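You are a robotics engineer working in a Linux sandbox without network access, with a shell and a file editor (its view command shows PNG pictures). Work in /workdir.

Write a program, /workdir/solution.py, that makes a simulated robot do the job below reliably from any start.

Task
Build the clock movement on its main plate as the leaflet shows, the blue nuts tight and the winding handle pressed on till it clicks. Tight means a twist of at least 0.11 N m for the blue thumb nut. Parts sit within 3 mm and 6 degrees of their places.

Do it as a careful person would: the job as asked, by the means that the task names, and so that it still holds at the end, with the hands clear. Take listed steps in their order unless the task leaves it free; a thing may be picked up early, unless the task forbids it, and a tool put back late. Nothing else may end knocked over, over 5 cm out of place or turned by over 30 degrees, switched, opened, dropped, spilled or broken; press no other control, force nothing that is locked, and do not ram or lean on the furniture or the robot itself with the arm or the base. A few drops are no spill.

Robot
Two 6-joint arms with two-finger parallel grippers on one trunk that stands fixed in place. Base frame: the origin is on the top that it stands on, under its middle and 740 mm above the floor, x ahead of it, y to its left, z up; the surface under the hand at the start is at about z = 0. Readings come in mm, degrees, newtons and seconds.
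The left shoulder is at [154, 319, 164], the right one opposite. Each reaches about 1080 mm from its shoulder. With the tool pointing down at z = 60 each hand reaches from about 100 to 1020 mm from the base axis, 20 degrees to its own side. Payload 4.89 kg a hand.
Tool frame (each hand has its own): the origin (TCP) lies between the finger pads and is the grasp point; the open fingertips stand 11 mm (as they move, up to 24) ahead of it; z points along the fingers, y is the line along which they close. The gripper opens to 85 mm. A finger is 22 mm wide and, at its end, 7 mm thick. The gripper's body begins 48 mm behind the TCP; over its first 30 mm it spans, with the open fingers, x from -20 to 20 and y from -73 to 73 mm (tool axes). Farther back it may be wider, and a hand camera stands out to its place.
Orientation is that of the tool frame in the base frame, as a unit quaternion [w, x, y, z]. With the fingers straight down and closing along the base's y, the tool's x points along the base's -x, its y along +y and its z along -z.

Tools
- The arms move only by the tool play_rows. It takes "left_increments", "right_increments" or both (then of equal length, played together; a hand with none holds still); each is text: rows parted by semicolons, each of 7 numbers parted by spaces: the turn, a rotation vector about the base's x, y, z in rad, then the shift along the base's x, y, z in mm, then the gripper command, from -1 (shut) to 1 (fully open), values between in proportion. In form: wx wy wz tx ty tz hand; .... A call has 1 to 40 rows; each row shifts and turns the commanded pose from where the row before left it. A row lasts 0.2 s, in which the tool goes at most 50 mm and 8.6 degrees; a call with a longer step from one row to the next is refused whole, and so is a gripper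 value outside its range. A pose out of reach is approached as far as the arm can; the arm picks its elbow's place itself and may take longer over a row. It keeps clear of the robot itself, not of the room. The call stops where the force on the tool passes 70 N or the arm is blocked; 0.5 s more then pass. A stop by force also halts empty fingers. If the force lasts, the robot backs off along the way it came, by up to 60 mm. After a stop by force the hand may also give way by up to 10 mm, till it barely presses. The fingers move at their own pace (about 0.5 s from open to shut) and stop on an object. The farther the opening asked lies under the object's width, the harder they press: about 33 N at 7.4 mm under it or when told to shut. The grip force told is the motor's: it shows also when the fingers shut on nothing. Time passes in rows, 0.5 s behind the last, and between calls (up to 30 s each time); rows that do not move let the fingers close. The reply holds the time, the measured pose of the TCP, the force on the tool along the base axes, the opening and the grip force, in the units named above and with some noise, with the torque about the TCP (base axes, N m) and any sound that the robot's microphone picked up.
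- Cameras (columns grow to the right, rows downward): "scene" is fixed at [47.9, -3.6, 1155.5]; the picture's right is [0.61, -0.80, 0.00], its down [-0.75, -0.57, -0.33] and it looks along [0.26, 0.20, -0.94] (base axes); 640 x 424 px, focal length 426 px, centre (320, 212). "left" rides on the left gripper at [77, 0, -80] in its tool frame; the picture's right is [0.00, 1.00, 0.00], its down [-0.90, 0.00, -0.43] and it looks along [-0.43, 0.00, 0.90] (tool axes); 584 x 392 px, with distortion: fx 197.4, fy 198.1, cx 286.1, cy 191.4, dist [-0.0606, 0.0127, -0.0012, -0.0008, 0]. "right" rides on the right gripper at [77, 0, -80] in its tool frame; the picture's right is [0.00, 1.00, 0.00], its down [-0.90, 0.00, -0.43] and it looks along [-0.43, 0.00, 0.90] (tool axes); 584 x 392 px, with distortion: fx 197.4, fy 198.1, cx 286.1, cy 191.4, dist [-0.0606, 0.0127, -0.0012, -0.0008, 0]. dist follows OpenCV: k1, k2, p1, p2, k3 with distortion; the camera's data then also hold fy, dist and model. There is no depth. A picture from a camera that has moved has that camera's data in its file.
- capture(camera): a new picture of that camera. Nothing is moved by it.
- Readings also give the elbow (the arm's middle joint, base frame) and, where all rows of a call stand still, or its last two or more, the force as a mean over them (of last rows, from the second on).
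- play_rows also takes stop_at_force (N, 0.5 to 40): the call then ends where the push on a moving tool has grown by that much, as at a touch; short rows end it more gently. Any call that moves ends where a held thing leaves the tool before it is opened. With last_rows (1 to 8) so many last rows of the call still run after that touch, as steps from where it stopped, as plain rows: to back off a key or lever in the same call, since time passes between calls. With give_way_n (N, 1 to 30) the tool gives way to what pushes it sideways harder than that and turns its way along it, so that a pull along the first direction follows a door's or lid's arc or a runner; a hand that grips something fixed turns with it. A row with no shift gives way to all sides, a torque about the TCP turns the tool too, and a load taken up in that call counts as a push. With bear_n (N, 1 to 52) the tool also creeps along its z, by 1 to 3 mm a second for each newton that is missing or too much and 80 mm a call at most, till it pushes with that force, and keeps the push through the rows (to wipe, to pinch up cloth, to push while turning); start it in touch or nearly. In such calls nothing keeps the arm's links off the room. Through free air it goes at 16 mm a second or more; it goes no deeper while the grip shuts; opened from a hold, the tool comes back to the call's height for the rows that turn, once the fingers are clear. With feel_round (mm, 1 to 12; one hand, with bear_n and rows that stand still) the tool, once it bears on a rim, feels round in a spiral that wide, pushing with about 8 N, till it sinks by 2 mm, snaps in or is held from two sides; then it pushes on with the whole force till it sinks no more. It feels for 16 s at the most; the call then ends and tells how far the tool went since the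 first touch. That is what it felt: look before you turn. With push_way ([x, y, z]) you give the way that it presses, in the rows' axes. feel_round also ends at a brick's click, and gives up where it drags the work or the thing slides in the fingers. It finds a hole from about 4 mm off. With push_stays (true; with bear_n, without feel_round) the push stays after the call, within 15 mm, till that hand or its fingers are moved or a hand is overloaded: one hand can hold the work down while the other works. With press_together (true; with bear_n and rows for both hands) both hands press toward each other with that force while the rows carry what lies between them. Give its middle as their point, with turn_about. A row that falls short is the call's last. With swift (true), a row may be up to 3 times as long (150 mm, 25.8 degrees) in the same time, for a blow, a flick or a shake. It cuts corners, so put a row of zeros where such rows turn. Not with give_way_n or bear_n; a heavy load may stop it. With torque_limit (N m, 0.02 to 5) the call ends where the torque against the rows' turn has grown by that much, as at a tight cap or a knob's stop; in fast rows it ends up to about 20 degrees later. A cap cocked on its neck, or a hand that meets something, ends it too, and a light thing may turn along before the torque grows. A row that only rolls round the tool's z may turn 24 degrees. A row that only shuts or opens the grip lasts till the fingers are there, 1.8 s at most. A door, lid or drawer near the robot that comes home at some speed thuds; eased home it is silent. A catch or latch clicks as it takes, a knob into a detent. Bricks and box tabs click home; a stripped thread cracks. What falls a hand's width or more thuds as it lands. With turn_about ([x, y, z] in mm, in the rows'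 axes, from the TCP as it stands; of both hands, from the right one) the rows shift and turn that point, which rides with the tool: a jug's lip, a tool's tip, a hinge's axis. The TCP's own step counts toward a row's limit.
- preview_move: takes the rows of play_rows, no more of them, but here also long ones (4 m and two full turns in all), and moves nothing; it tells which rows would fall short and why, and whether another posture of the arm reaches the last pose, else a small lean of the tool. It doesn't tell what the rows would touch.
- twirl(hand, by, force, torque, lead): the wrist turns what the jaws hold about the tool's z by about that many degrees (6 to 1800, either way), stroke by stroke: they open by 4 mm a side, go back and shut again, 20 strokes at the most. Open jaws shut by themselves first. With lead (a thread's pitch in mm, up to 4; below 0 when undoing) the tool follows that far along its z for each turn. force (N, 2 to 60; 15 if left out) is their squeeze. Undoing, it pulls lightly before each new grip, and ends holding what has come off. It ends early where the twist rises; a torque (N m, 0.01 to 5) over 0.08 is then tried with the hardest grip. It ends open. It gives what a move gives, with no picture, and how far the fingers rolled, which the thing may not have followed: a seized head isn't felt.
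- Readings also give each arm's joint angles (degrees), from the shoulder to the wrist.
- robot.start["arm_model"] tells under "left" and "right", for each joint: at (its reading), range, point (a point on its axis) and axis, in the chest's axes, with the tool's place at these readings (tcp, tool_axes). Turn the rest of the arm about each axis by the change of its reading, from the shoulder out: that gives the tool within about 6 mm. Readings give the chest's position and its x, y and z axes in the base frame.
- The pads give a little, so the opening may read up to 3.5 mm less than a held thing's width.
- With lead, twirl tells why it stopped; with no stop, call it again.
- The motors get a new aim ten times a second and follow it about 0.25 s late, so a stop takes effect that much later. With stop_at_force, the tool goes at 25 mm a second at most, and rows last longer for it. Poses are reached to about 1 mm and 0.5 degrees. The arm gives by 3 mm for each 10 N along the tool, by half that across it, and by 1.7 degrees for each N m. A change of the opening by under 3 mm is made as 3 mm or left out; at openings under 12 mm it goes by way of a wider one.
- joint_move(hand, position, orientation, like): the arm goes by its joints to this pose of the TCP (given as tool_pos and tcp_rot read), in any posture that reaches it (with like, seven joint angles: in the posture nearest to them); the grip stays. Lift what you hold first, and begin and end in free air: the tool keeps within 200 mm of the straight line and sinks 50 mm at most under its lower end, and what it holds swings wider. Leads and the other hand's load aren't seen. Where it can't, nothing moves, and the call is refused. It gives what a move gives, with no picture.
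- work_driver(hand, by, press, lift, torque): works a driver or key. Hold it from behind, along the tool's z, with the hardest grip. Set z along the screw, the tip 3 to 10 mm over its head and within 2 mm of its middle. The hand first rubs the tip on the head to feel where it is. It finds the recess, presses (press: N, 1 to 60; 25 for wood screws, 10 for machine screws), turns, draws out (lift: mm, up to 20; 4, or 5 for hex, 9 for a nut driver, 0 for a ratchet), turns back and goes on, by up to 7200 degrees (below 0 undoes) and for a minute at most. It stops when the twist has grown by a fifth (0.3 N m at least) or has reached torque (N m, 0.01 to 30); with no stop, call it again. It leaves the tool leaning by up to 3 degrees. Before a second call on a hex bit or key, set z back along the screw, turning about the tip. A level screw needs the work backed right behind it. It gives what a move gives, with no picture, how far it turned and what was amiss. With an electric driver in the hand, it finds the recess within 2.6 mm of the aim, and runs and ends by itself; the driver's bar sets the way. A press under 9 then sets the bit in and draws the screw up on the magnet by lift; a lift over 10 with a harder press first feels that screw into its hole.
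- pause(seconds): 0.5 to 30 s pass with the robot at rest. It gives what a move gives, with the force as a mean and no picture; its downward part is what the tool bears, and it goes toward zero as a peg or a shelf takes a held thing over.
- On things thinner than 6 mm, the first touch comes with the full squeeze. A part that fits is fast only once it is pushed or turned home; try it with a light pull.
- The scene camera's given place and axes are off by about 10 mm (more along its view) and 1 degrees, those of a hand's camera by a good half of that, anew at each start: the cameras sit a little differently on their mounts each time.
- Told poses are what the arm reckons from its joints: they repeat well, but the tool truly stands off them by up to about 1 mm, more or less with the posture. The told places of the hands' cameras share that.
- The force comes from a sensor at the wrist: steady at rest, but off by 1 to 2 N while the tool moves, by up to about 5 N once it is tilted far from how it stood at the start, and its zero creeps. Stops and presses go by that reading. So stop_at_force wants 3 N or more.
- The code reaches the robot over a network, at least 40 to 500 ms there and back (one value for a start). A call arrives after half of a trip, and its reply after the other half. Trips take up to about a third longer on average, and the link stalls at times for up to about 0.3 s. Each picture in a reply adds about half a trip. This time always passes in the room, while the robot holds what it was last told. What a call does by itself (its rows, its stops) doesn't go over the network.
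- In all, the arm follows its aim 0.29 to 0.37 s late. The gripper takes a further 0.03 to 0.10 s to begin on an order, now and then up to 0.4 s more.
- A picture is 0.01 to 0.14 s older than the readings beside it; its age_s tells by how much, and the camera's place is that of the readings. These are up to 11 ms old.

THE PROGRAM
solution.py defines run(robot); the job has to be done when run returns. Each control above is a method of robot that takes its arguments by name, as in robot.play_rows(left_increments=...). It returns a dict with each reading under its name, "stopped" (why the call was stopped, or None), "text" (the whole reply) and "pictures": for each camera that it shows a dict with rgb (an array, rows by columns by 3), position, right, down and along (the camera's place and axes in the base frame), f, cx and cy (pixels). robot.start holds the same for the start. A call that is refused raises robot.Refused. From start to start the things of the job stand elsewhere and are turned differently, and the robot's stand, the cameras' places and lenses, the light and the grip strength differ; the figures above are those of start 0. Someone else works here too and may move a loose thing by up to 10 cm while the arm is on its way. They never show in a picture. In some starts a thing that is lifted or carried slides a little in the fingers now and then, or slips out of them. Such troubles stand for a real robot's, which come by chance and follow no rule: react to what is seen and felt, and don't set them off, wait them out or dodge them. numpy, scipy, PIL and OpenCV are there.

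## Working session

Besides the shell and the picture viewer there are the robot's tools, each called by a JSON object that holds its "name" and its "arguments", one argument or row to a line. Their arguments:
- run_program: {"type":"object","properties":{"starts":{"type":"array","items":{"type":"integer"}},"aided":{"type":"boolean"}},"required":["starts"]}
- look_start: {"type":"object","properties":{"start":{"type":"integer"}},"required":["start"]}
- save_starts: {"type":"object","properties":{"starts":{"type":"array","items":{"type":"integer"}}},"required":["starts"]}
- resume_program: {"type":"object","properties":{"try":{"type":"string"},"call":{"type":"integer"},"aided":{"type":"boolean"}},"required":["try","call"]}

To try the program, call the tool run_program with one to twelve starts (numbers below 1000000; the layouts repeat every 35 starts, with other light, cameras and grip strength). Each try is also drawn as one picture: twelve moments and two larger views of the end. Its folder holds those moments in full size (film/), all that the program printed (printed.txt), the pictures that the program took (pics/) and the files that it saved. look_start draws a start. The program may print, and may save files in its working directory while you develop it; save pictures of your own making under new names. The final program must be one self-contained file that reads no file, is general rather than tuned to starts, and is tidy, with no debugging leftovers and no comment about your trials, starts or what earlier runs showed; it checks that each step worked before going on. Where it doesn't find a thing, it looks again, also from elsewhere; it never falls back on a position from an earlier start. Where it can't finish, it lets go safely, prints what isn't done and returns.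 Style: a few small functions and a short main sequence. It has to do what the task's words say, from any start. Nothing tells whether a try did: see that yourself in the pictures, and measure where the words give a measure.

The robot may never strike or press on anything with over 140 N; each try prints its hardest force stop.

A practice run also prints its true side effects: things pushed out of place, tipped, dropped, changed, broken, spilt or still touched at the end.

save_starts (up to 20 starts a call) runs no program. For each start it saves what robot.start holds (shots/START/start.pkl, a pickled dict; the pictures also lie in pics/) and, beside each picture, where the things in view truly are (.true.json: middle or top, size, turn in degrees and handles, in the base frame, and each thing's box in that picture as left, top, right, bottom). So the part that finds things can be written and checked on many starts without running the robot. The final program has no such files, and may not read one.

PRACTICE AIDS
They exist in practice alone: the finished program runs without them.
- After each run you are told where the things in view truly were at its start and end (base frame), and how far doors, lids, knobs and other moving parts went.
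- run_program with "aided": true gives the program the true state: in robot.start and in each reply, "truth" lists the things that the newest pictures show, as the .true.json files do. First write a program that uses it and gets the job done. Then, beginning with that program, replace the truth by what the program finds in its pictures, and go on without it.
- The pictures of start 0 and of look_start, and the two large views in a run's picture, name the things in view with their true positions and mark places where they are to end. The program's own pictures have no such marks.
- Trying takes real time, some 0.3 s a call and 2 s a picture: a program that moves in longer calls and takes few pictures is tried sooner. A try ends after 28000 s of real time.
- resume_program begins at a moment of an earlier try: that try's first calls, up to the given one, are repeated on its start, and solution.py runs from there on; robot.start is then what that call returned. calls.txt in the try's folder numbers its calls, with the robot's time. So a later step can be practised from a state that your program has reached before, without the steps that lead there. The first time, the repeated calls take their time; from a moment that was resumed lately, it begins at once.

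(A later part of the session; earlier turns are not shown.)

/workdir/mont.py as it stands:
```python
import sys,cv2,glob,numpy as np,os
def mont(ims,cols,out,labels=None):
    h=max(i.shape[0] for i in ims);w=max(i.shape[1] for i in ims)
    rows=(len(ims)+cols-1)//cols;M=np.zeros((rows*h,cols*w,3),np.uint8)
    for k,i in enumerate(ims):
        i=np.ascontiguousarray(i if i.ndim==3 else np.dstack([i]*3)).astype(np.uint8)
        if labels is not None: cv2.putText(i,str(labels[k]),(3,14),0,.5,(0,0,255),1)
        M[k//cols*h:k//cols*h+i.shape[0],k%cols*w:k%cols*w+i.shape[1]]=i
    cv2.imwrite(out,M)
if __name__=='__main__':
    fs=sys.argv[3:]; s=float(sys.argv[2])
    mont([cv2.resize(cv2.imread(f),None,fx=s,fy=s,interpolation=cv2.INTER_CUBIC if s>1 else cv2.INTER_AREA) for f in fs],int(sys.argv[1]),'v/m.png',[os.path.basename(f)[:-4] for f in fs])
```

View /workdir/v/m.png

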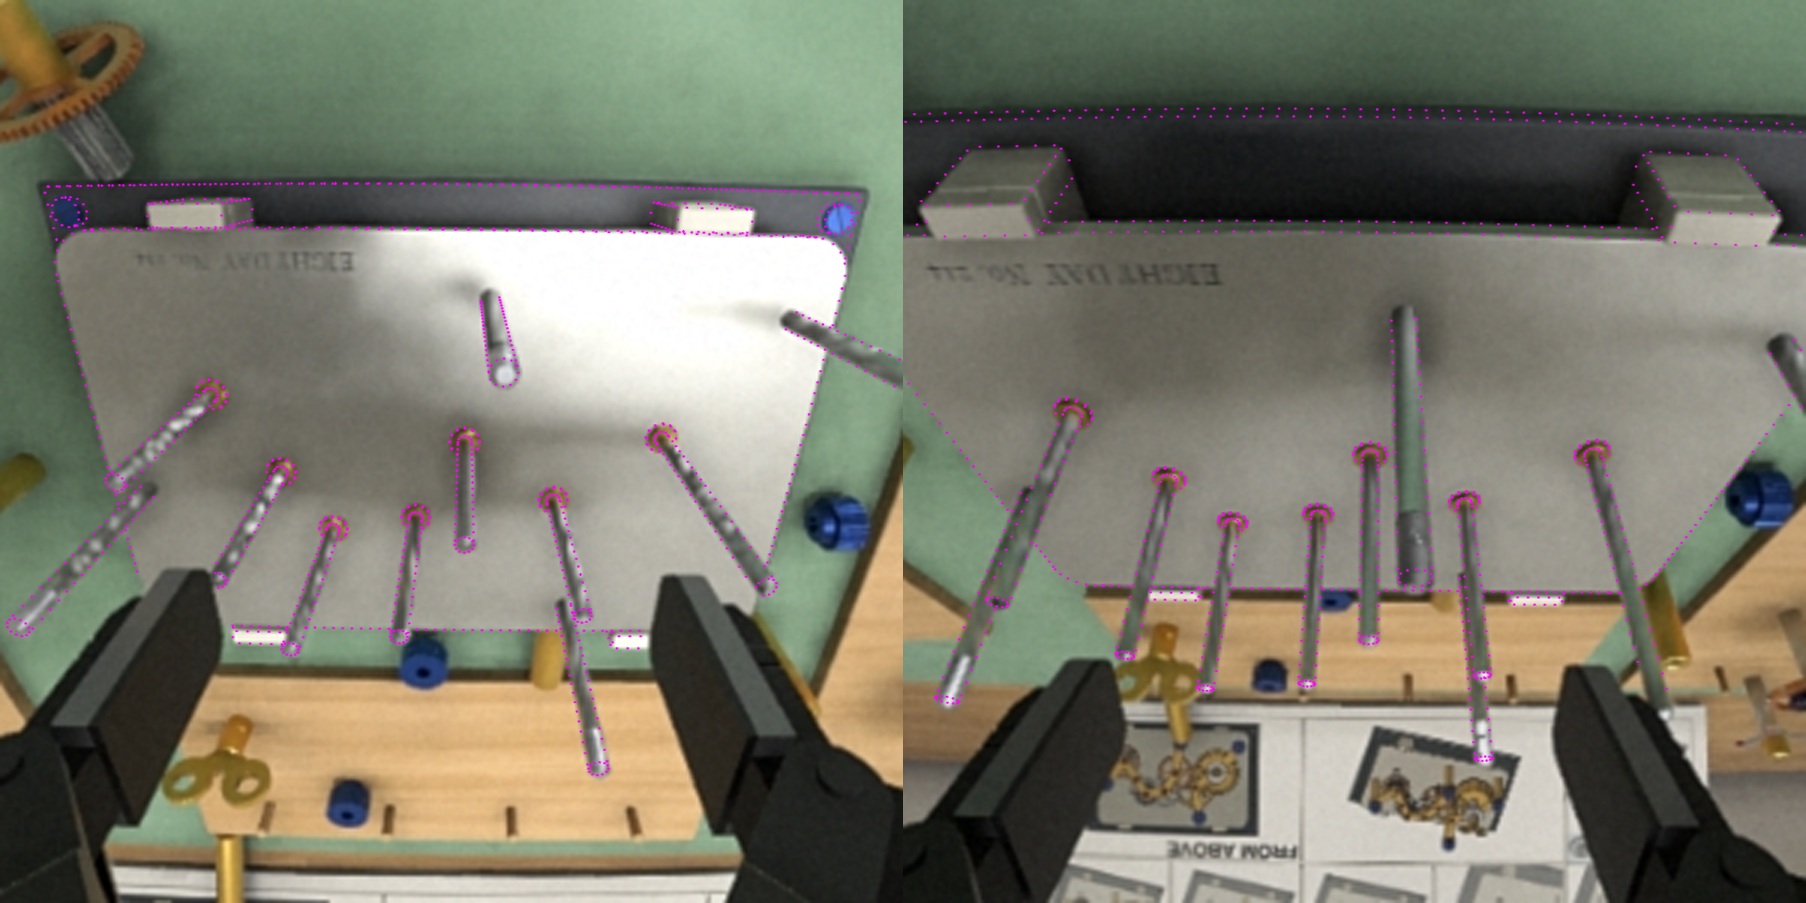

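```bash
cd /workdir && ls && cat build.sh && cat src/10_base.py src/20_solids.py
```

```text
__pycache__
ba.py
ba2.py
build.sh
core.py
dev.py
dv.py
geo.py
kin.py
mont.py
mosaic.py
mount0R.npy
pics
rect.py
runs
shots
solution.py
src
start0
t.py
tab.py
up.py
v
#!/bin/bash
cd /workdir; python3 - <<'P'
import glob
open('core.py','w').write('\n\n'.join(open(f).read() for f in sorted(glob.glob('src/*.py'))))
P
import functools
import itertools

import cv2
import numpy as np
from scipy import ndimage
from scipy.spatial.transform import Rotation

UP = np.array([0.0, 0.0, 1.0])
DOWN = np.diag([-1.0, 1.0, -1.0])


class Trouble(Exception):
    """A step did not work out."""


def unit(v):
    v = np.asarray(v, float)
    return v / np.maximum(np.linalg.norm(v, axis=-1, keepdims=True), 1e-9)


def turn(axis, degrees):
    return cv2.Rodrigues(unit(axis) * np.radians(degrees))[0]


def heading(degrees):
    return np.array([np.cos(np.radians(degrees)), np.sin(np.radians(degrees)), 0.0])


def angle(a, b):
    return np.degrees(np.arccos(np.clip(unit(a) @ unit(b), -1, 1)))


def swing(a, b):
    """The shortest turn that takes direction a to direction b."""
    axis = np.cross(a, b)
    return turn(axis if np.linalg.norm(axis) > 1e-9 else (1, 0, 0), angle(a, b))


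class Pose:
    """A place p and axes R; pose(points) maps points out of its frame."""

    def __init__(self, p=(0, 0, 0), R=np.eye(3)):
        self.p, self.R = np.array(p, float), np.array(R, float)

    def __call__(self, points):
        return np.asarray(points, float) @ self.R.T + self.p

    def __matmul__(self, other):
        return Pose(self(other.p), self.R @ other.R)

    def __add__(self, shift):
        return Pose(self.p + shift, self.R)

    def inverse(self):
        return Pose(-self.p @ self.R, self.R.T)

    def local(self, points):
        return (np.asarray(points, float) - self.p) @ self.R

    def nudged(self, step):
        """Shifted by step[:3] and turned about its own origin by the rotation vector step[3:]."""
        return Pose(self.p + step[:3], cv2.Rodrigues(np.array(step[3:], float))[0] @ self.R)

    def step_to(self, other):
        return np.r_[other.p - self.p, Rotation.from_matrix(other.R @ self.R.T).as_rotvec()]

    @property
    def axis(self):
        return self.R[:, 2]

    @property
    def tilt(self):
        return angle(self.axis, UP)


def downward(p, yaw):
    """A tool pose with the fingers straight down; at yaw 0 the camera is on the robot's side."""
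    return Pose(p, turn(UP, yaw) @ DOWN)
# ---------------------------------------------------------------- solid shapes


class Solid:
    """A box, or an upright cylinder with an optional bore; half holds its half sizes."""

    def __init__(self, pose, half, colour, is_round=False, bore=0.0):
        self.pose, self.half, self.colour = pose, np.array(half, float), colour
        self.is_round, self.bore = is_round, bore

    def moved(self, pose):
        return Solid(pose @ self.pose, self.half, self.colour, self.is_round, self.bore)

    def distance(self, points):
        q = np.abs(self.pose.local(points))
        if self.is_round:
            q = np.stack([np.hypot(q[..., 0], q[..., 1]), q[..., 2]], -1) - self.half[1:]
        else:
            q = q - self.half
        return np.linalg.norm(np.maximum(q, 0), axis=-1) + np.minimum(q.max(-1), 0)

    def entry(self, eye, rays, grow=0.0):
        """How many ray lengths from the eye each ray enters the solid; inf where it misses."""
        o, d, half = self.pose.local(eye), rays @ self.pose.R + 1e-9, self.half + grow
        near, far = (-np.sign(d) * half - o) / d, (np.sign(d) * half - o) / d
        if not self.is_round:
            near, far = near.max(-1), far.min(-1)
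            return np.where((near < far) & (near > 0), near, np.inf)
        square = d[..., 0] ** 2 + d[..., 1] ** 2
        middle = -(d[..., :2] @ o[:2]) / square
        miss = o[:2] @ o[:2] - middle ** 2 * square
        chord = np.sqrt(np.maximum(half[0] ** 2 - miss, 0) / square)
        near, far = np.maximum(near[..., 2], middle - chord), np.minimum(far[..., 2], middle + chord)
        if self.bore:
            chord = np.sqrt(np.maximum((self.bore - np.min(grow)) ** 2 - miss, 0) / square)
            near = np.where(np.abs(near - middle) < chord, middle + chord, near)
        return np.where((near < far) & (near > 0), near, np.inf)

    def outline(self, eye, spacing):
        """Points on the edges, and on the flanks as seen from the eye, with their tangents."""
        points, tangents = [], []
        if self.is_round:
            for radius, end in itertools.product({self.half[0], self.bore} - {0}, (-1, 1)):
                a = np.linspace(0, 2 * np.pi, max(12, int(6.3 * radius / spacing)), endpoint=False)
                points.append(np.c_[radius * np.cos(a), radius * np.sin(a), 0 * a + end * self.half[2]])
                tangents.append(np.c_[-np.sin(a), np.cos(a), 0 * a])
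            x, y, _ = self.pose.local(eye)
            spread = np.degrees(np.arccos(min(1, self.half[0] / max(np.hypot(x, y), 1e-6))))
            lines = [(self.half[0] * heading(np.degrees(np.arctan2(y, x)) + s * spread), 2) for s in (-1, 1)]
        else:
            lines = [(self.half * np.roll([0, a, b], k), k) for k in range(3) for a in (-1, 1) for b in (-1, 1)]
        for middle, k in lines:
            count = int(2 * self.half[k] / spacing)
            along = ((np.arange(count) + 0.5) / max(count, 1) * 2 - 1) * self.half[k]
            points.append(middle + np.outer(along, np.eye(3)[k]))
            tangents.append(np.tile(np.eye(3)[k], (count, 1)))
        return self.pose(np.vstack(points)), np.vstack(tangents) @ self.pose.R.T

    def skin(self, spacing):
        """Points all over the surface."""
        counts = [int(np.ceil(2 * h / spacing)) + 1 for h in self.half]
        grid = np.stack(np.meshgrid(*[np.linspace(-1, 1, n) for n in counts]), -1).reshape(-1, 3)
        grid = grid[np.abs(grid).max(1) == 1]
        if self.is_round:
            grid[:, :2] = unit(grid[:, :2]) * np.abs(grid[:, :2]).max(1, keepdims=True)
        return self.pose(grid * self.half)


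def drum(diameter, bottom, top, colour=None, bore=0.0, at=(0, 0)):
    half = (diameter / 2, diameter / 2, (top - bottom) / 2)
    return Solid(Pose((*at, (top + bottom) / 2)), half, colour, True, bore / 2)


def block(x, y, z, colour=None):
    spans = np.sort([x, y, z], axis=1)
    return Solid(Pose(spans.mean(1)), (spans[:, 1] - spans[:, 0]) / 2, colour)


def bar(a, b, width, depth, colour=None, normal=UP):
    a, b = np.array(a, float), np.array(b, float)
    axes = np.c_[unit(b - a), np.cross(normal, unit(b - a)), normal]
    return Solid(Pose((a + b) / 2, axes), (np.linalg.norm(b - a) / 2, width / 2, depth / 2), colour)


def placed(solids, pose):
    return [solid.moved(pose) for solid in solids]


def distance(solids, points):
    return np.min([solid.distance(points) for solid in solids], axis=0)


def skin(solids, spacing):
    return np.vstack([solid.skin(spacing) for solid in solids])


def fingertip(opening):
    """How far the fingertips stand ahead of the TCP."""
    return np.sqrt(57.15 ** 2 - (opening / 2 - 5) ** 2) - 32.5


def gripper(opening):
    """The hand in its tool frame, pads first."""
    tip, pad = fingertip(opening), opening / 2
    across = np.array([1.0, 0, 0])
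    solids = [block((-11, 11), (s * pad, s * (pad + 7)), (tip - 37, tip)) for s in (-1, 1)]
    for s in (-1, 1):
        solids += [block((-10, 10), (s * (pad + 6), s * (pad + 14)), (tip - 42, tip - 5)),
                   block((-15, 15), (s * pad, s * (pad + 33)), (tip - 57, tip - 40)),
                   bar((0, s * (pad + 26), tip - 45), (0, s * (62 + pad / 5), -70 - pad * 0.6), 16, 36, normal=across),
                   bar((0, s * (pad + 8), tip - 42), (0, s * 13, -80), 14, 40, normal=across)]
    return solids + [block((-20, 20), (-42, 42), (-103, -48)), drum(77, -150, -101),
                     block((-58, -30), (-18, 18), (-126, -85)), block((40, 100), (-17, 17), (-122, -82))]
```

```bash
cd /workdir && cat src/30_kit.py src/35_vision.py
```

```text
# ---------------------------------------------------------------- the kit, in mm

BRASS, COPPER, STEEL, BLUE, WOOD, MAT = range(6)

# Places on the main plate: x to the right and y away, as in the leaflet's view from above.
ARBORS = {"barrel": (-57.4, -8.4), "centre": (-29.5, 11.8), "third": (-4.3, -6.5), "fourth": (10.4, 17.8),
          "escape": (34.3, 22.3), "fork": (47.3, 3.0), "balance": (63.5, -19.4)}
STUDS = [(-85.75, -41.0), (-35.5, 49.9), (-9.9, -44.9), (87.8, 11.1)]
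PLATE_TOP, COLLAR_TOP, ARBOR_TOP, STUD_TOP, BARREL_ARBOR_TOP = 26.0, 28.0, 76.5, 85.0, 91.0
PLATE = ([block((-112, 112), (-72, 72), (0, 6), STEEL),
          block((-98, 98), (-49, 49), (23, PLATE_TOP), STEEL), block((-86, 86), (-61, 61), (23, PLATE_TOP), STEEL)]
         + [drum(24, 23, PLATE_TOP, STEEL, at=(x, y)) for x in (-86, 86) for y in (-49, 49)]
         + [block((x - 9, x + 9), (y * 61.5, y * 67.5), (6, 26), STEEL) for x in (-63, 63) for y in (-1, 1)]
         + [drum(8, 6, 7.5, BLUE, at=(x, y)) for x in (-104, 104) for y in (-64, 64)]
         + [drum(8, PLATE_TOP, COLLAR_TOP, BRASS, at=at) for at in ARBORS.values()]
         + [drum(3.4, COLLAR_TOP, BARREL_ARBOR_TOP if name == "barrel" else ARBOR_TOP, STEEL, at=at)
            for name, at in ARBORS.items()]
         + [drum(4.8, PLATE_TOP, STUD_TOP, STEEL, at=at) for at in STUDS])
# ---------------------------------------------------------------- seeing


class View:
    """A hand camera's picture. The hand's mount corrects the camera's told place."""

    def __init__(self, picture, hand):
        self.hand, self.tool, self.opening = hand, hand.pose, hand.width
        axes = np.array([picture["right"], picture["down"], picture["along"]], float).T
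        self.told = Pose(picture["position"], Rotation.from_matrix(axes).as_matrix())
        self.focal = np.array([picture["f"], picture.get("fy", picture["f"])])
        self.centre = np.array([picture["cx"], picture["cy"]])
        self.lens = np.array(picture.get("dist", np.zeros(5)), float)
        self.rgb = np.array(picture["rgb"], np.uint8)
        self.size = np.array(self.rgb.shape[1::-1])

    @property
    def pose(self):
        return self.told @ self.hand.mount

    def project(self, points):
        q = self.pose.local(points)
        depth = np.maximum(q[..., 2], 1e-3)
        x, y = np.clip(q[..., 0] / depth, -2, 2), np.clip(q[..., 1] / depth, -2, 2)
        k1, k2, p1, p2, k3 = self.lens
        r2 = x * x + y * y
        gain = 1 + r2 * (k1 + r2 * (k2 + r2 * k3))
        bent = [x * gain + 2 * p1 * x * y + p2 * (r2 + 2 * x * x), y * gain + 2 * p2 * x * y + p1 * (r2 + 2 * y * y)]
        return np.stack(bent, -1) * self.focal + self.centre

    def rays(self, pixels):
        matrix = np.r_[np.c_[np.diag(self.focal), self.centre], [[0, 0, 1]]]
        flat = cv2.undistortPointsIter(np.reshape(pixels, (-1, 1, 2)).astype(float), matrix, self.lens, None, None,
                                       (cv2.TERM_CRITERIA_COUNT, 12, 0))[:, 0]
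        return (np.c_[flat, np.ones(len(flat))] @ self.pose.R.T).reshape(*np.shape(pixels)[:-1], 3)

    def holds(self, pixels, border=3):
        return ((pixels > border) & (pixels < self.size - 1 - border)).all(-1)

    def own_hand(self):
        return placed(gripper(self.opening), self.tool)

    def slopes(self):
        """Gradients of brightness and of two colour differences."""
        mix = np.array([[0.33, 0.34, 0.33], [0.9, -0.9, 0], [0.45, 0.45, -0.9]], np.float32)
        image = cv2.GaussianBlur(np.float32(self.rgb) ** 0.7 @ mix.T, (0, 0), 0.6)
        return [cv2.Scharr(image, -1, *order, scale=1 / 32) for order in ((1, 0), (0, 1))]

    def contrast(self, pixels, normals):
        dx, dy = (sample(slope, pixels, cv2.INTER_CUBIC) for slope in self.slopes)
        return np.linalg.norm(dx * normals[..., :1] + dy * normals[..., 1:], axis=-1)


def sample(image, pixels, how=cv2.INTER_LINEAR):
    """The image at a 2-D array of pixel places."""
    return cv2.remap(image, np.float32(pixels), None, how)


def visible_edges(view, solids, screens=(), spacing=1.5):
    """Edge points of the solids that show in the view, with their pixels and normals in the picture."""
    eye = view.pose.p
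    outlines = [solid.outline(eye, spacing) for solid in solids]
    points, tangents = (np.vstack(column) for column in zip(*outlines))
    owner = np.concatenate([np.full(len(own), i) for i, (own, _) in enumerate(outlines)])
    colour = np.array([solid.colour for solid in solids])[owner]
    pixels = view.project(points)
    shown = view.holds(pixels)
    for i, solid in enumerate(solids):
        shown &= solid.entry(eye, points - eye, -0.15) > 1
        shown &= (owner == i) | (colour != solid.colour) | (solid.distance(points + 0.3 * unit(points - eye)) > -0.05)
    for solid in (*view.own_hand, *screens):
        shown &= solid.entry(eye, points - eye, 0.8) > 1
    along = view.project(points + 0.1 * tangents) - pixels
    return points[shown], pixels[shown], unit(along[shown, ::-1] * [1, -1])


def edge_offsets(view, pixels, normals, reach):
    """How far the picture's nearest strong edge lies from each point along its normal, and its weight."""
    steps = np.arange(-reach - 0.5, reach + 0.6, 0.5)
    profile = view.contrast(pixels[:, None] + steps[:, None] * normals[:, None], normals[:, None])
    before, here, after = profile[:, :-2], profile[:, 1:-1], profile[:, 2:]
    merit = (here > before) * (here >= after) * np.sqrt(here) * np.exp(-(steps[1:-1] / reach) ** 2)
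    best = np.arange(len(pixels)), merit.argmax(1)
    before, here, after = before[best], here[best], after[best]
    fine = np.clip(0.25 * (after - before) / np.maximum(2 * here - before - after, 1e-6), -0.25, 0.25)
    return steps[1:-1][best[1]] + fine, (merit[best] > 0) * here ** 2 / (here ** 2 + 0.6)


def edge_equations(view, solids, origin, reach, screens, spacing):
    """Rows (effect of a pose step about origin), pixel offsets and weights for one view."""
    points, pixels, normals = visible_edges(view, solids, screens, spacing)
    if len(points) == 0:
        return np.zeros((0, 6)), np.zeros(0), np.zeros(0)
    pull = np.stack([((view.project(points + 0.1 * e) - pixels) * normals).sum(1) * 10 for e in np.eye(3)], 1)
    return np.c_[pull, np.cross(points - origin, pull)], *edge_offsets(view, pixels, normals, reach)


def robust_step(rows, offsets, weights, reach, slack, strayed):
    """The step that best explains the offsets, while the total change stays near its slack."""
    step, prior = np.zeros(rows.shape[1]), 1 / np.square(slack)
    for scale in (reach, reach / 2, reach / 3.5, reach / 3.5):
        w = weights / (1 + ((offsets - rows @ step) / scale) ** 2) ** 2
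        step = np.linalg.solve(rows.T * w @ rows + np.diag(prior), rows.T * w @ offsets - prior * strayed)
    return step


def fit_edges(shape, pose, views, slack, reaches=(4, 3, 2, 1.5, 1.5), screens=(), spacing=1.5):
    """Moves the shape onto the views' edges; slack is how freely (mm, rad), in the base's axes."""
    start = pose
    for reach in reaches:
        solids = placed(shape, pose)
        equations = [edge_equations(view, solids, pose.p, reach, screens, spacing) for view in views]
        rows, offsets, weights = (np.concatenate(column) for column in zip(*equations))
        pose = pose.nudged(robust_step(rows, offsets, weights, reach, slack, start.step_to(pose)))
    return pose


def edge_support(shape, pose, views, screens=(), spacing=1.5):
    """The share of the shape's visible edges that the views bear out."""
    found = [edge_equations(view, placed(shape, pose), pose.p, 2, screens, spacing)[1:] for view in views]
    offsets, weights = (np.concatenate(column) for column in zip(*found))
    return float((weights * np.exp(-(offsets / 0.9) ** 2)).sum() / (len(offsets) + 5))


def picture_shift(view, solids, reach, spacing=3):
    """Edge points of the solids, and the pixel shift that lays them best on the picture's edges."""
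    points, pixels, normals = visible_edges(view, solids, spacing=spacing)
    shifts = np.array(list(itertools.product(range(-reach, reach + 1), repeat=2)))
    if len(points) == 0:
        return points, np.zeros(2)
    strength = view.contrast(pixels[:, None] + shifts, normals[:, None])
    return points, shifts[(strength / (strength + 2)).sum(0).argmax()]


def calibrate(hand, plate, views):
    """Finds the camera's true mount and the plate's pose together; returns the latter."""
    slack = np.array([30, 30, 2, 0.004, 0.004, 0.2, 8, 8, 8, 0.02, 0.02, 0.02])
    strayed = np.zeros(12)
    for round_, reach in enumerate((12, 12, 4, 3, 2, 1.5, 1.5)):
        solids, equations = placed(PLATE, plate), []
        for view in views:
            rows, offsets, weights = edge_equations(view, solids, view.pose.p, reach, (), 3)
            if round_ < 2:
                offsets = visible_edges(view, solids, spacing=3)[2] @ picture_shift(view, solids, 18 - 10 * round_)[1]
                weights = np.ones(len(offsets))
            on_plate = np.c_[rows[:, :3], rows[:, 3:] + np.cross(view.pose.p - plate.p, rows[:, :3])]
            on_mount = -np.c_[rows[:, :3] @ view.told.R, rows[:, 3:] @ view.told.R]
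            equations.append((np.c_[on_plate, on_mount], offsets, weights * (0.01 if round_ < 2 else 0.1)))
        step = robust_step(*(np.concatenate(column) for column in zip(*equations)), reach, slack, strayed)
        plate, hand.mount, strayed = plate.nudged(step[:6]), hand.mount.nudged(step[6:]), strayed + step
    return plate
```

```bash
cd /workdir && cat src/40_arm.py dv.py tab.py; cat solution.py
```

```text
# ---------------------------------------------------------------- the arms

UPPER_ARM, FOREARM, WRIST_LINK, HAND_LENGTH = 425.0, 392.0, 100.0, 242.0
SHOULDER_OFFSET, WRIST_OFFSET = 138.0, 134.0
PARKED = (90.0, 200.0, 950.0, 90.0, 90.0, 0.0)


class Linkage:
    """One arm's geometry. A posture is (azimuth, wrist radius, wrist height, pitch, lean, roll)."""

    def __init__(self, start, side):
        self.foot = np.add(start["arm_model"][side]["point"][0], start["chest position"])
        self.mirror = np.array([1.0, -np.sign(self.foot[1]), 1.0])

    def plane(self, azimuth):
        return heading(azimuth) * self.mirror, heading(azimuth + 90) * self.mirror

    def posture(self, tool):
        wrist = tool.p - HAND_LENGTH * tool.axis - self.foot
        x, y, z = (wrist * self.mirror)
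        radius = np.sqrt(max(x * x + y * y - WRIST_OFFSET ** 2, 0))
        azimuth = np.degrees(np.arctan2(y, x) - np.arctan2(WRIST_OFFSET, radius))
        out, side = self.plane(azimuth)
        pitch = np.degrees(np.arctan2(tool.axis @ out, -tool.axis[2]))
        link = np.cos(np.radians(pitch)) * out + np.sin(np.radians(pitch)) * UP
        roll = np.degrees(np.arctan2(tool.R[:, 1] @ link, -tool.R[:, 0] @ link))
        return np.array([azimuth, radius, z + self.foot[2], 90 - pitch, angle(tool.axis, side), roll])

    def tool(self, posture):
        azimuth, radius, height, pitch, lean, roll = posture
        out, side = self.plane(azimuth)
        pitch, lean, roll = np.radians([pitch, lean, roll])
        link = np.sin(pitch) * out + np.cos(pitch) * UP
        z = np.cos(lean) * side + np.sin(lean) * (np.cos(pitch) * out - np.sin(pitch) * UP)
        x = -np.cos(roll) * link + np.sin(roll) * np.cross(z, -link)
        wrist = self.foot + radius * out + WRIST_OFFSET * side + (height - self.foot[2]) * UP
        return Pose(wrist + HAND_LENGTH * z, np.c_[x, np.cross(z, x), z])

    def links(self, posture):
        """Balls (x, y, z, radius) that cover the arm, or None where the posture is out of reach."""
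        azimuth, radius, height, pitch, lean, roll = posture
        out, side = self.plane(azimuth)
        r = radius - WRIST_LINK * np.sin(np.radians(pitch))
        h = height - self.foot[2] - WRIST_LINK * np.cos(np.radians(pitch))
        bend = (r * r + h * h - UPPER_ARM ** 2 - FOREARM ** 2) / (2 * UPPER_ARM * FOREARM)
        if not -0.94 < bend < 0.97 or abs(roll) > 170 or radius < 60 or abs(azimuth) > 165 or not 25 < lean < 155:
            return None
        bend = np.arccos(bend)
        lift = np.arctan2(r, h) - np.arctan2(FOREARM * np.sin(bend), UPPER_ARM + FOREARM * np.cos(bend))
        elbow = self.foot + UPPER_ARM * (np.sin(lift) * out + np.cos(lift) * UP)
        knuckle = self.foot + r * out + h * UP
        tool = self.tool(posture)
        wrist = tool.p - HAND_LENGTH * tool.axis
        chain = [(self.foot + SHOULDER_OFFSET * side, 62), (elbow + SHOULDER_OFFSET * side, 62), (elbow, 62),
                 (knuckle, 45), (knuckle + WRIST_OFFSET * side, 55), (wrist, 55), (tool.p - 120 * tool.axis, 45)]
        return np.vstack([np.linspace(np.r_[a], np.r_[b], 6) for a, b in zip(chain, chain[1:])])

    def arc(self, start, goal):
        """Tool poses from start to goal, swinging round the arm's foot."""
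        a, b = self.posture(start), self.posture(goal)
        count = 1
        while True:
            poses = [self.tool(posture) for posture in np.linspace(a, b, count + 1)]
            for pose, z in zip(poses, np.linspace(start.p[2], goal.p[2], count + 1)):
                pose.p[2] = z
            steps = np.array([p.step_to(q) for p, q in zip(poses, poses[1:])])
            excess = max(np.linalg.norm(steps[:, :3], axis=1).max() / 49, np.linalg.norm(steps[:, 3:], axis=1).max() / 0.147)
            if excess <= 1:
                return poses
            count = max(count + 1, int(count * excess))


def row_text(steps, grip):
    return "; ".join(" ".join(f"{v:.5f}" for v in (*step[3:], *step[:3], grip)) for step in steps)


class Hand:
    """One arm with its gripper and camera."""

    def __init__(self, robot, side):
        self.robot, self.side = robot, side
        self.linkage = Linkage(robot.start, side)
        self.reply = robot.start
        self.opening = 85.0
        self.mount = Pose()

    def reading(self, name):
        return np.array(self.reply[f"{self.side}_{name}"])

    @property
    def pose(self):
        w, x, y, z = self.reading("tcp_rot")
        return Pose(self.reading("tool_pos"), Rotation.from_quat([x, y, z, w]).as_matrix())

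    @property
    def width(self):
        return float(self.reading("grip_width"))

    def play(self, steps, **options):
        """Plays the steps; tells whether something stopped them."""
        for i in range(0, len(steps), 40):
            rows = {f"{self.side}_increments": row_text(steps[i:i + 40], self.opening / 42.5 - 1)}
            self.reply = self.robot.play_rows(**rows, **options)
            if self.reply["stopped"]:
                return True
        return False

    def follow(self, poses, rest=1, **options):
        return self.play([a.step_to(b) for a, b in zip(poses, poses[1:])] + [np.zeros(6)] * rest, **options)

    def slide(self, goal, pace=45.0, **options):
        return self.follow(line(self.pose, goal, pace), **options)

    def swing_to(self, goal, **options):
        return self.follow(self.linkage.arc(self.pose, goal), **options)

    def grip(self, opening):
        self.opening = opening
        self.play([np.zeros(6)] * 2)


def line(start, goal, pace=45.0):
    step = start.step_to(goal)
    count = int(max(1, np.ceil(np.linalg.norm(step[:3]) / pace), np.ceil(np.linalg.norm(step[3:]) / 0.147)))
    return [start.nudged(step * k / count) for k in range(count + 1)]
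"""offline helpers"""
import json,glob,pickle,types,os
from core import *
from mont import mont
np.set_printoptions(precision=2,suppress=True,linewidth=160)
def fakehand(x=None):
    h=types.SimpleNamespace(mount=Pose(),pose=None,width=85.)
    if x is not None: h.mount=Pose(x[3:6],Rotation.from_rotvec(x[:3]).as_matrix())
    return h
def pngview(f,hand,width=85.):
    c=json.load(open(f[:-4]+'.json'));c['rgb']=cv2.imread(f)[:,:,::-1]
    A=np.array([c['right'],c['down'],c['along']]).T;N=np.array([[0,1,0],[-.9026,0,-.4305],[-.4305,0,.9026]]).T
    R=A@N.T;hand.pose=Pose(c['position']-R@[77,0,-79.5],R);hand.width=width
    v=View(c,hand);v.name=os.path.basename(f)[:3];return v
def overlay(v,solids,centre=None,r=40,sc=4,spacing=1.5,screens=(),raw=False):
    im=v.rgb[:,:,::-1];o=np.zeros(2,int)
    if centre is not None:
        o=np.round(v.project(centre)).astype(int)-r
        im=cv2.getRectSubPix(np.ascontiguousarray(im),(2*r+1,2*r+1),tuple(map(float,o+r)))
    im=cv2.resize(im,None,fx=sc,fy=sc,interpolation=cv2.INTER_CUBIC)
    if not raw and len(solids):
        p,px,n=visible_edges(v,solids,screens,spacing)
        for q in (px-o+.5)*sc-.5: cv2.circle(im,tuple(np.round(q*16).astype(int)),10,(255,0,255),-1,cv2.LINE_AA,4)
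    return im
def dimfit(make,par,groups,reaches=(3,2,2,1.5,1.5,1.5),spacing=2,mount=None,sig=None,quiet=False):
    """groups: list of [pose, views, slack6]; fits named dims (and poses, and mount of hand)"""
    names=list(par);x=np.array([par[n] for n in names],float);x0=x.copy();n=len(x);G=len(groups)
    for reach in reaches:
        base=make(dict(zip(names,x)));pert=[make(dict(zip(names,x+.05*e))) for e in np.eye(n)]
        A=[];B=[];W=[]
        for gi,(pose,views,sl) in enumerate(groups):
            sol=placed(base,pose)
            for v in views:
                pts,px,nr=visible_edges(v,sol,(),spacing)
                if not len(pts): continue
                rows,off,w=edge_equations(v,sol,pose.p,reach,(),spacing)
                allp=[s.outline(v.pose.p,spacing)[0] for s in sol];own=np.concatenate([np.full(len(a),i) for i,a in enumerate(allp)]);allp=np.vstack(allp)
                from scipy.spatial import cKDTree
                own=own[cKDTree(allp).query(pts)[1]]
                J=np.zeros((len(pts),n+6*G+6));J[:,n+6*gi:n+6*gi+6]=rows
                if mount is not None:
                    J[:,-6:]=-np.c_[rows[:,:3]@v.told.R,(rows[:,3:]+np.cross(pose.p-v.pose.p,rows[:,:3]))@v.told.R]
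                for i,s in enumerate(sol):
                    m=own==i
                    if not m.any(): continue
                    loc=s.pose.local(pts[m]);inner=s.is_round&(np.hypot(loc[:,0],loc[:,1])<s.half[0]-.01)
                    for k in range(n):
                        t=pert[k][i];b=base[i]
                        if np.array_equal(t.half,b.half) and np.array_equal(t.pose.p,b.pose.p) and t.bore==b.bore and np.array_equal(t.pose.R,b.pose.R): continue
                        l=loc*t.half/b.half
                        if s.bore: l[inner,:2]=loc[inner,:2]*t.bore/b.bore
                        J[m,k]=(((pose@t.pose)(l)-pts[m])*rows[m,:3]).sum(1)/.05
                A.append(J);B.append(off);W.append(w)
        slack=np.r_[[(sig or {}).get(k,2.) for k in names],np.concatenate([g[2] for g in groups]),[5,5,5,.02,.02,.02]]
        st=robust_step(np.vstack(A),np.concatenate(B),np.concatenate(W),reach,slack,np.r_[x-x0,np.zeros(6*G+6)])
        x+=st[:n]
        for gi,g in enumerate(groups): g[0]=g[0].nudged(st[n+6*gi:n+6*gi+6])
        if mount is not None: mount.mount=mount.mount.nudged(st[-6:])
    out={k:round(float(v),2) for k,v in zip(names,x)}
    if not quiet: print(out,[(g[0].p,round(g[0].tilt,1)) for g in groups])
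    return out
import json,sys,pickle
def truth(s):
    out={}
    for c in ['scene','right','left']:
        for t in json.load(open(f'shots/{s}/pics/000_{c}.true.json'))['things']:
            out[(t['name'],tuple(t['centre']))]=t
    return sorted(out.values(),key=lambda t:t['name'])
if __name__=='__main__':
  for s in map(int,sys.argv[1:]):
    d=pickle.load(open(f'shots/{s}/start.pkl','rb'))
    print('==',s,d['left_tool_pos'],d['right_tool_pos'],d['chest position'],d['pictures']['scene']['position'])
    for t in truth(s):
        print('  ',t['name'],[int(v) for v in t['centre']],[int(v) for v in t['size']],t['yaw'],t['tilt'],{k:v for k,v in t.items() if k not in('name','centre','size','yaw','tilt','box','foot_top_z')} or '')
import sys,time; sys.path.insert(0,'/workdir')
from core import *
np.set_printoptions(precision=2,suppress=True)
def run(robot):
    t0=time.time()
    L,R=Hand(robot,'left'),Hand(robot,'right')
    snap=lambda h:robot.capture(camera=h.side)
    print(L.swing_to(L.linkage.tool(PARKED)),L.pose.p,L.reply['stopped']); robot.capture(camera='scene')
    def go(g,h=R):
        s=h.swing_to(g)
        if s or np.linalg.norm(h.pose.p-g.p)>3: print('short',g.p,h.pose.p,h.reply['stopped'])
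    g=downward([300,70,165],0); go(g); print(R.pose.p)
    for i in range(3):
        R.reply=robot.pause(seconds=.5); print('pause',R.pose.p,R.reading('tcp_rot'))
    for i in range(3):
        R.slide(g,rest=0); print('fix',R.pose.p,R.reading('tcp_rot'))
    for d in (.2,.2,.2,-.2,-.2,-.2,.5,-.5,1,-1):
        R.play([np.array([d,d,0,0,0,0])]); print(d,R.pose.p)
    for i in range(3):
        R.play([np.array([0,0,-15,0,0,0])]); print(R.pose.p,R.reading('tcp_rot'))
    print('real',time.time()-t0,R.reply['time'])
    for name,p,top,yaws in [('barrel',[126,311],42,(30,90,150)),('fourth',[226,394],50,(0,70,140)),('escape',[341,412],42,(0,70,140)),('ratchet',[501,347],20,(0,45,-45)),('handle',[415,-15],45,(0,90,170,-90)),('third',[201,-23],40,(0,90,170,-80)),('bb',[389,-183],22,(0,90,-90)),('tb',[228,-228],22,(0,90,-90))]:
        for y in yaws:
            g=downward([*p,top+(45 if name in('handle','third','barrel') else 25)],y); g=g+(-g.R[:,0]*(30 if name in('bb','tb') else 12))
            if name=='third': g=g+UP*15
            R.slide(Pose([*R.pose.p[:2],135],R.pose.R),rest=0); go(Pose([*g.p[:2],135],g.R)); R.slide(g); print(name,y,R.pose.p-g.p,R.reply['stopped']); snap(R)
    print('real',time.time()-t0,R.reply['time'])
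    R.slide(Pose([*R.pose.p[:2],135],R.pose.R),rest=0);go(downward([400,-150,200],0))
    go(downward([440,-130,330],30))
    z=np.array([.5,-.866,0]);x=np.array([0,0,1.]);PL=Pose([350,87,300],np.c_[x,np.cross(z,x),z])
    go(downward([400,400,400],-60),L); L.slide(PL+[0,100,0]); L.slide(PL); print(L.pose.p)
    for y in (30,120):
        go(downward([440,-70,300],y))
        for w in (12,85) if y==120 else (12,):
            R.grip(w); print(R.pose.p,R.width); snap(L)
    print('real',time.time()-t0,R.reply['time'])
```

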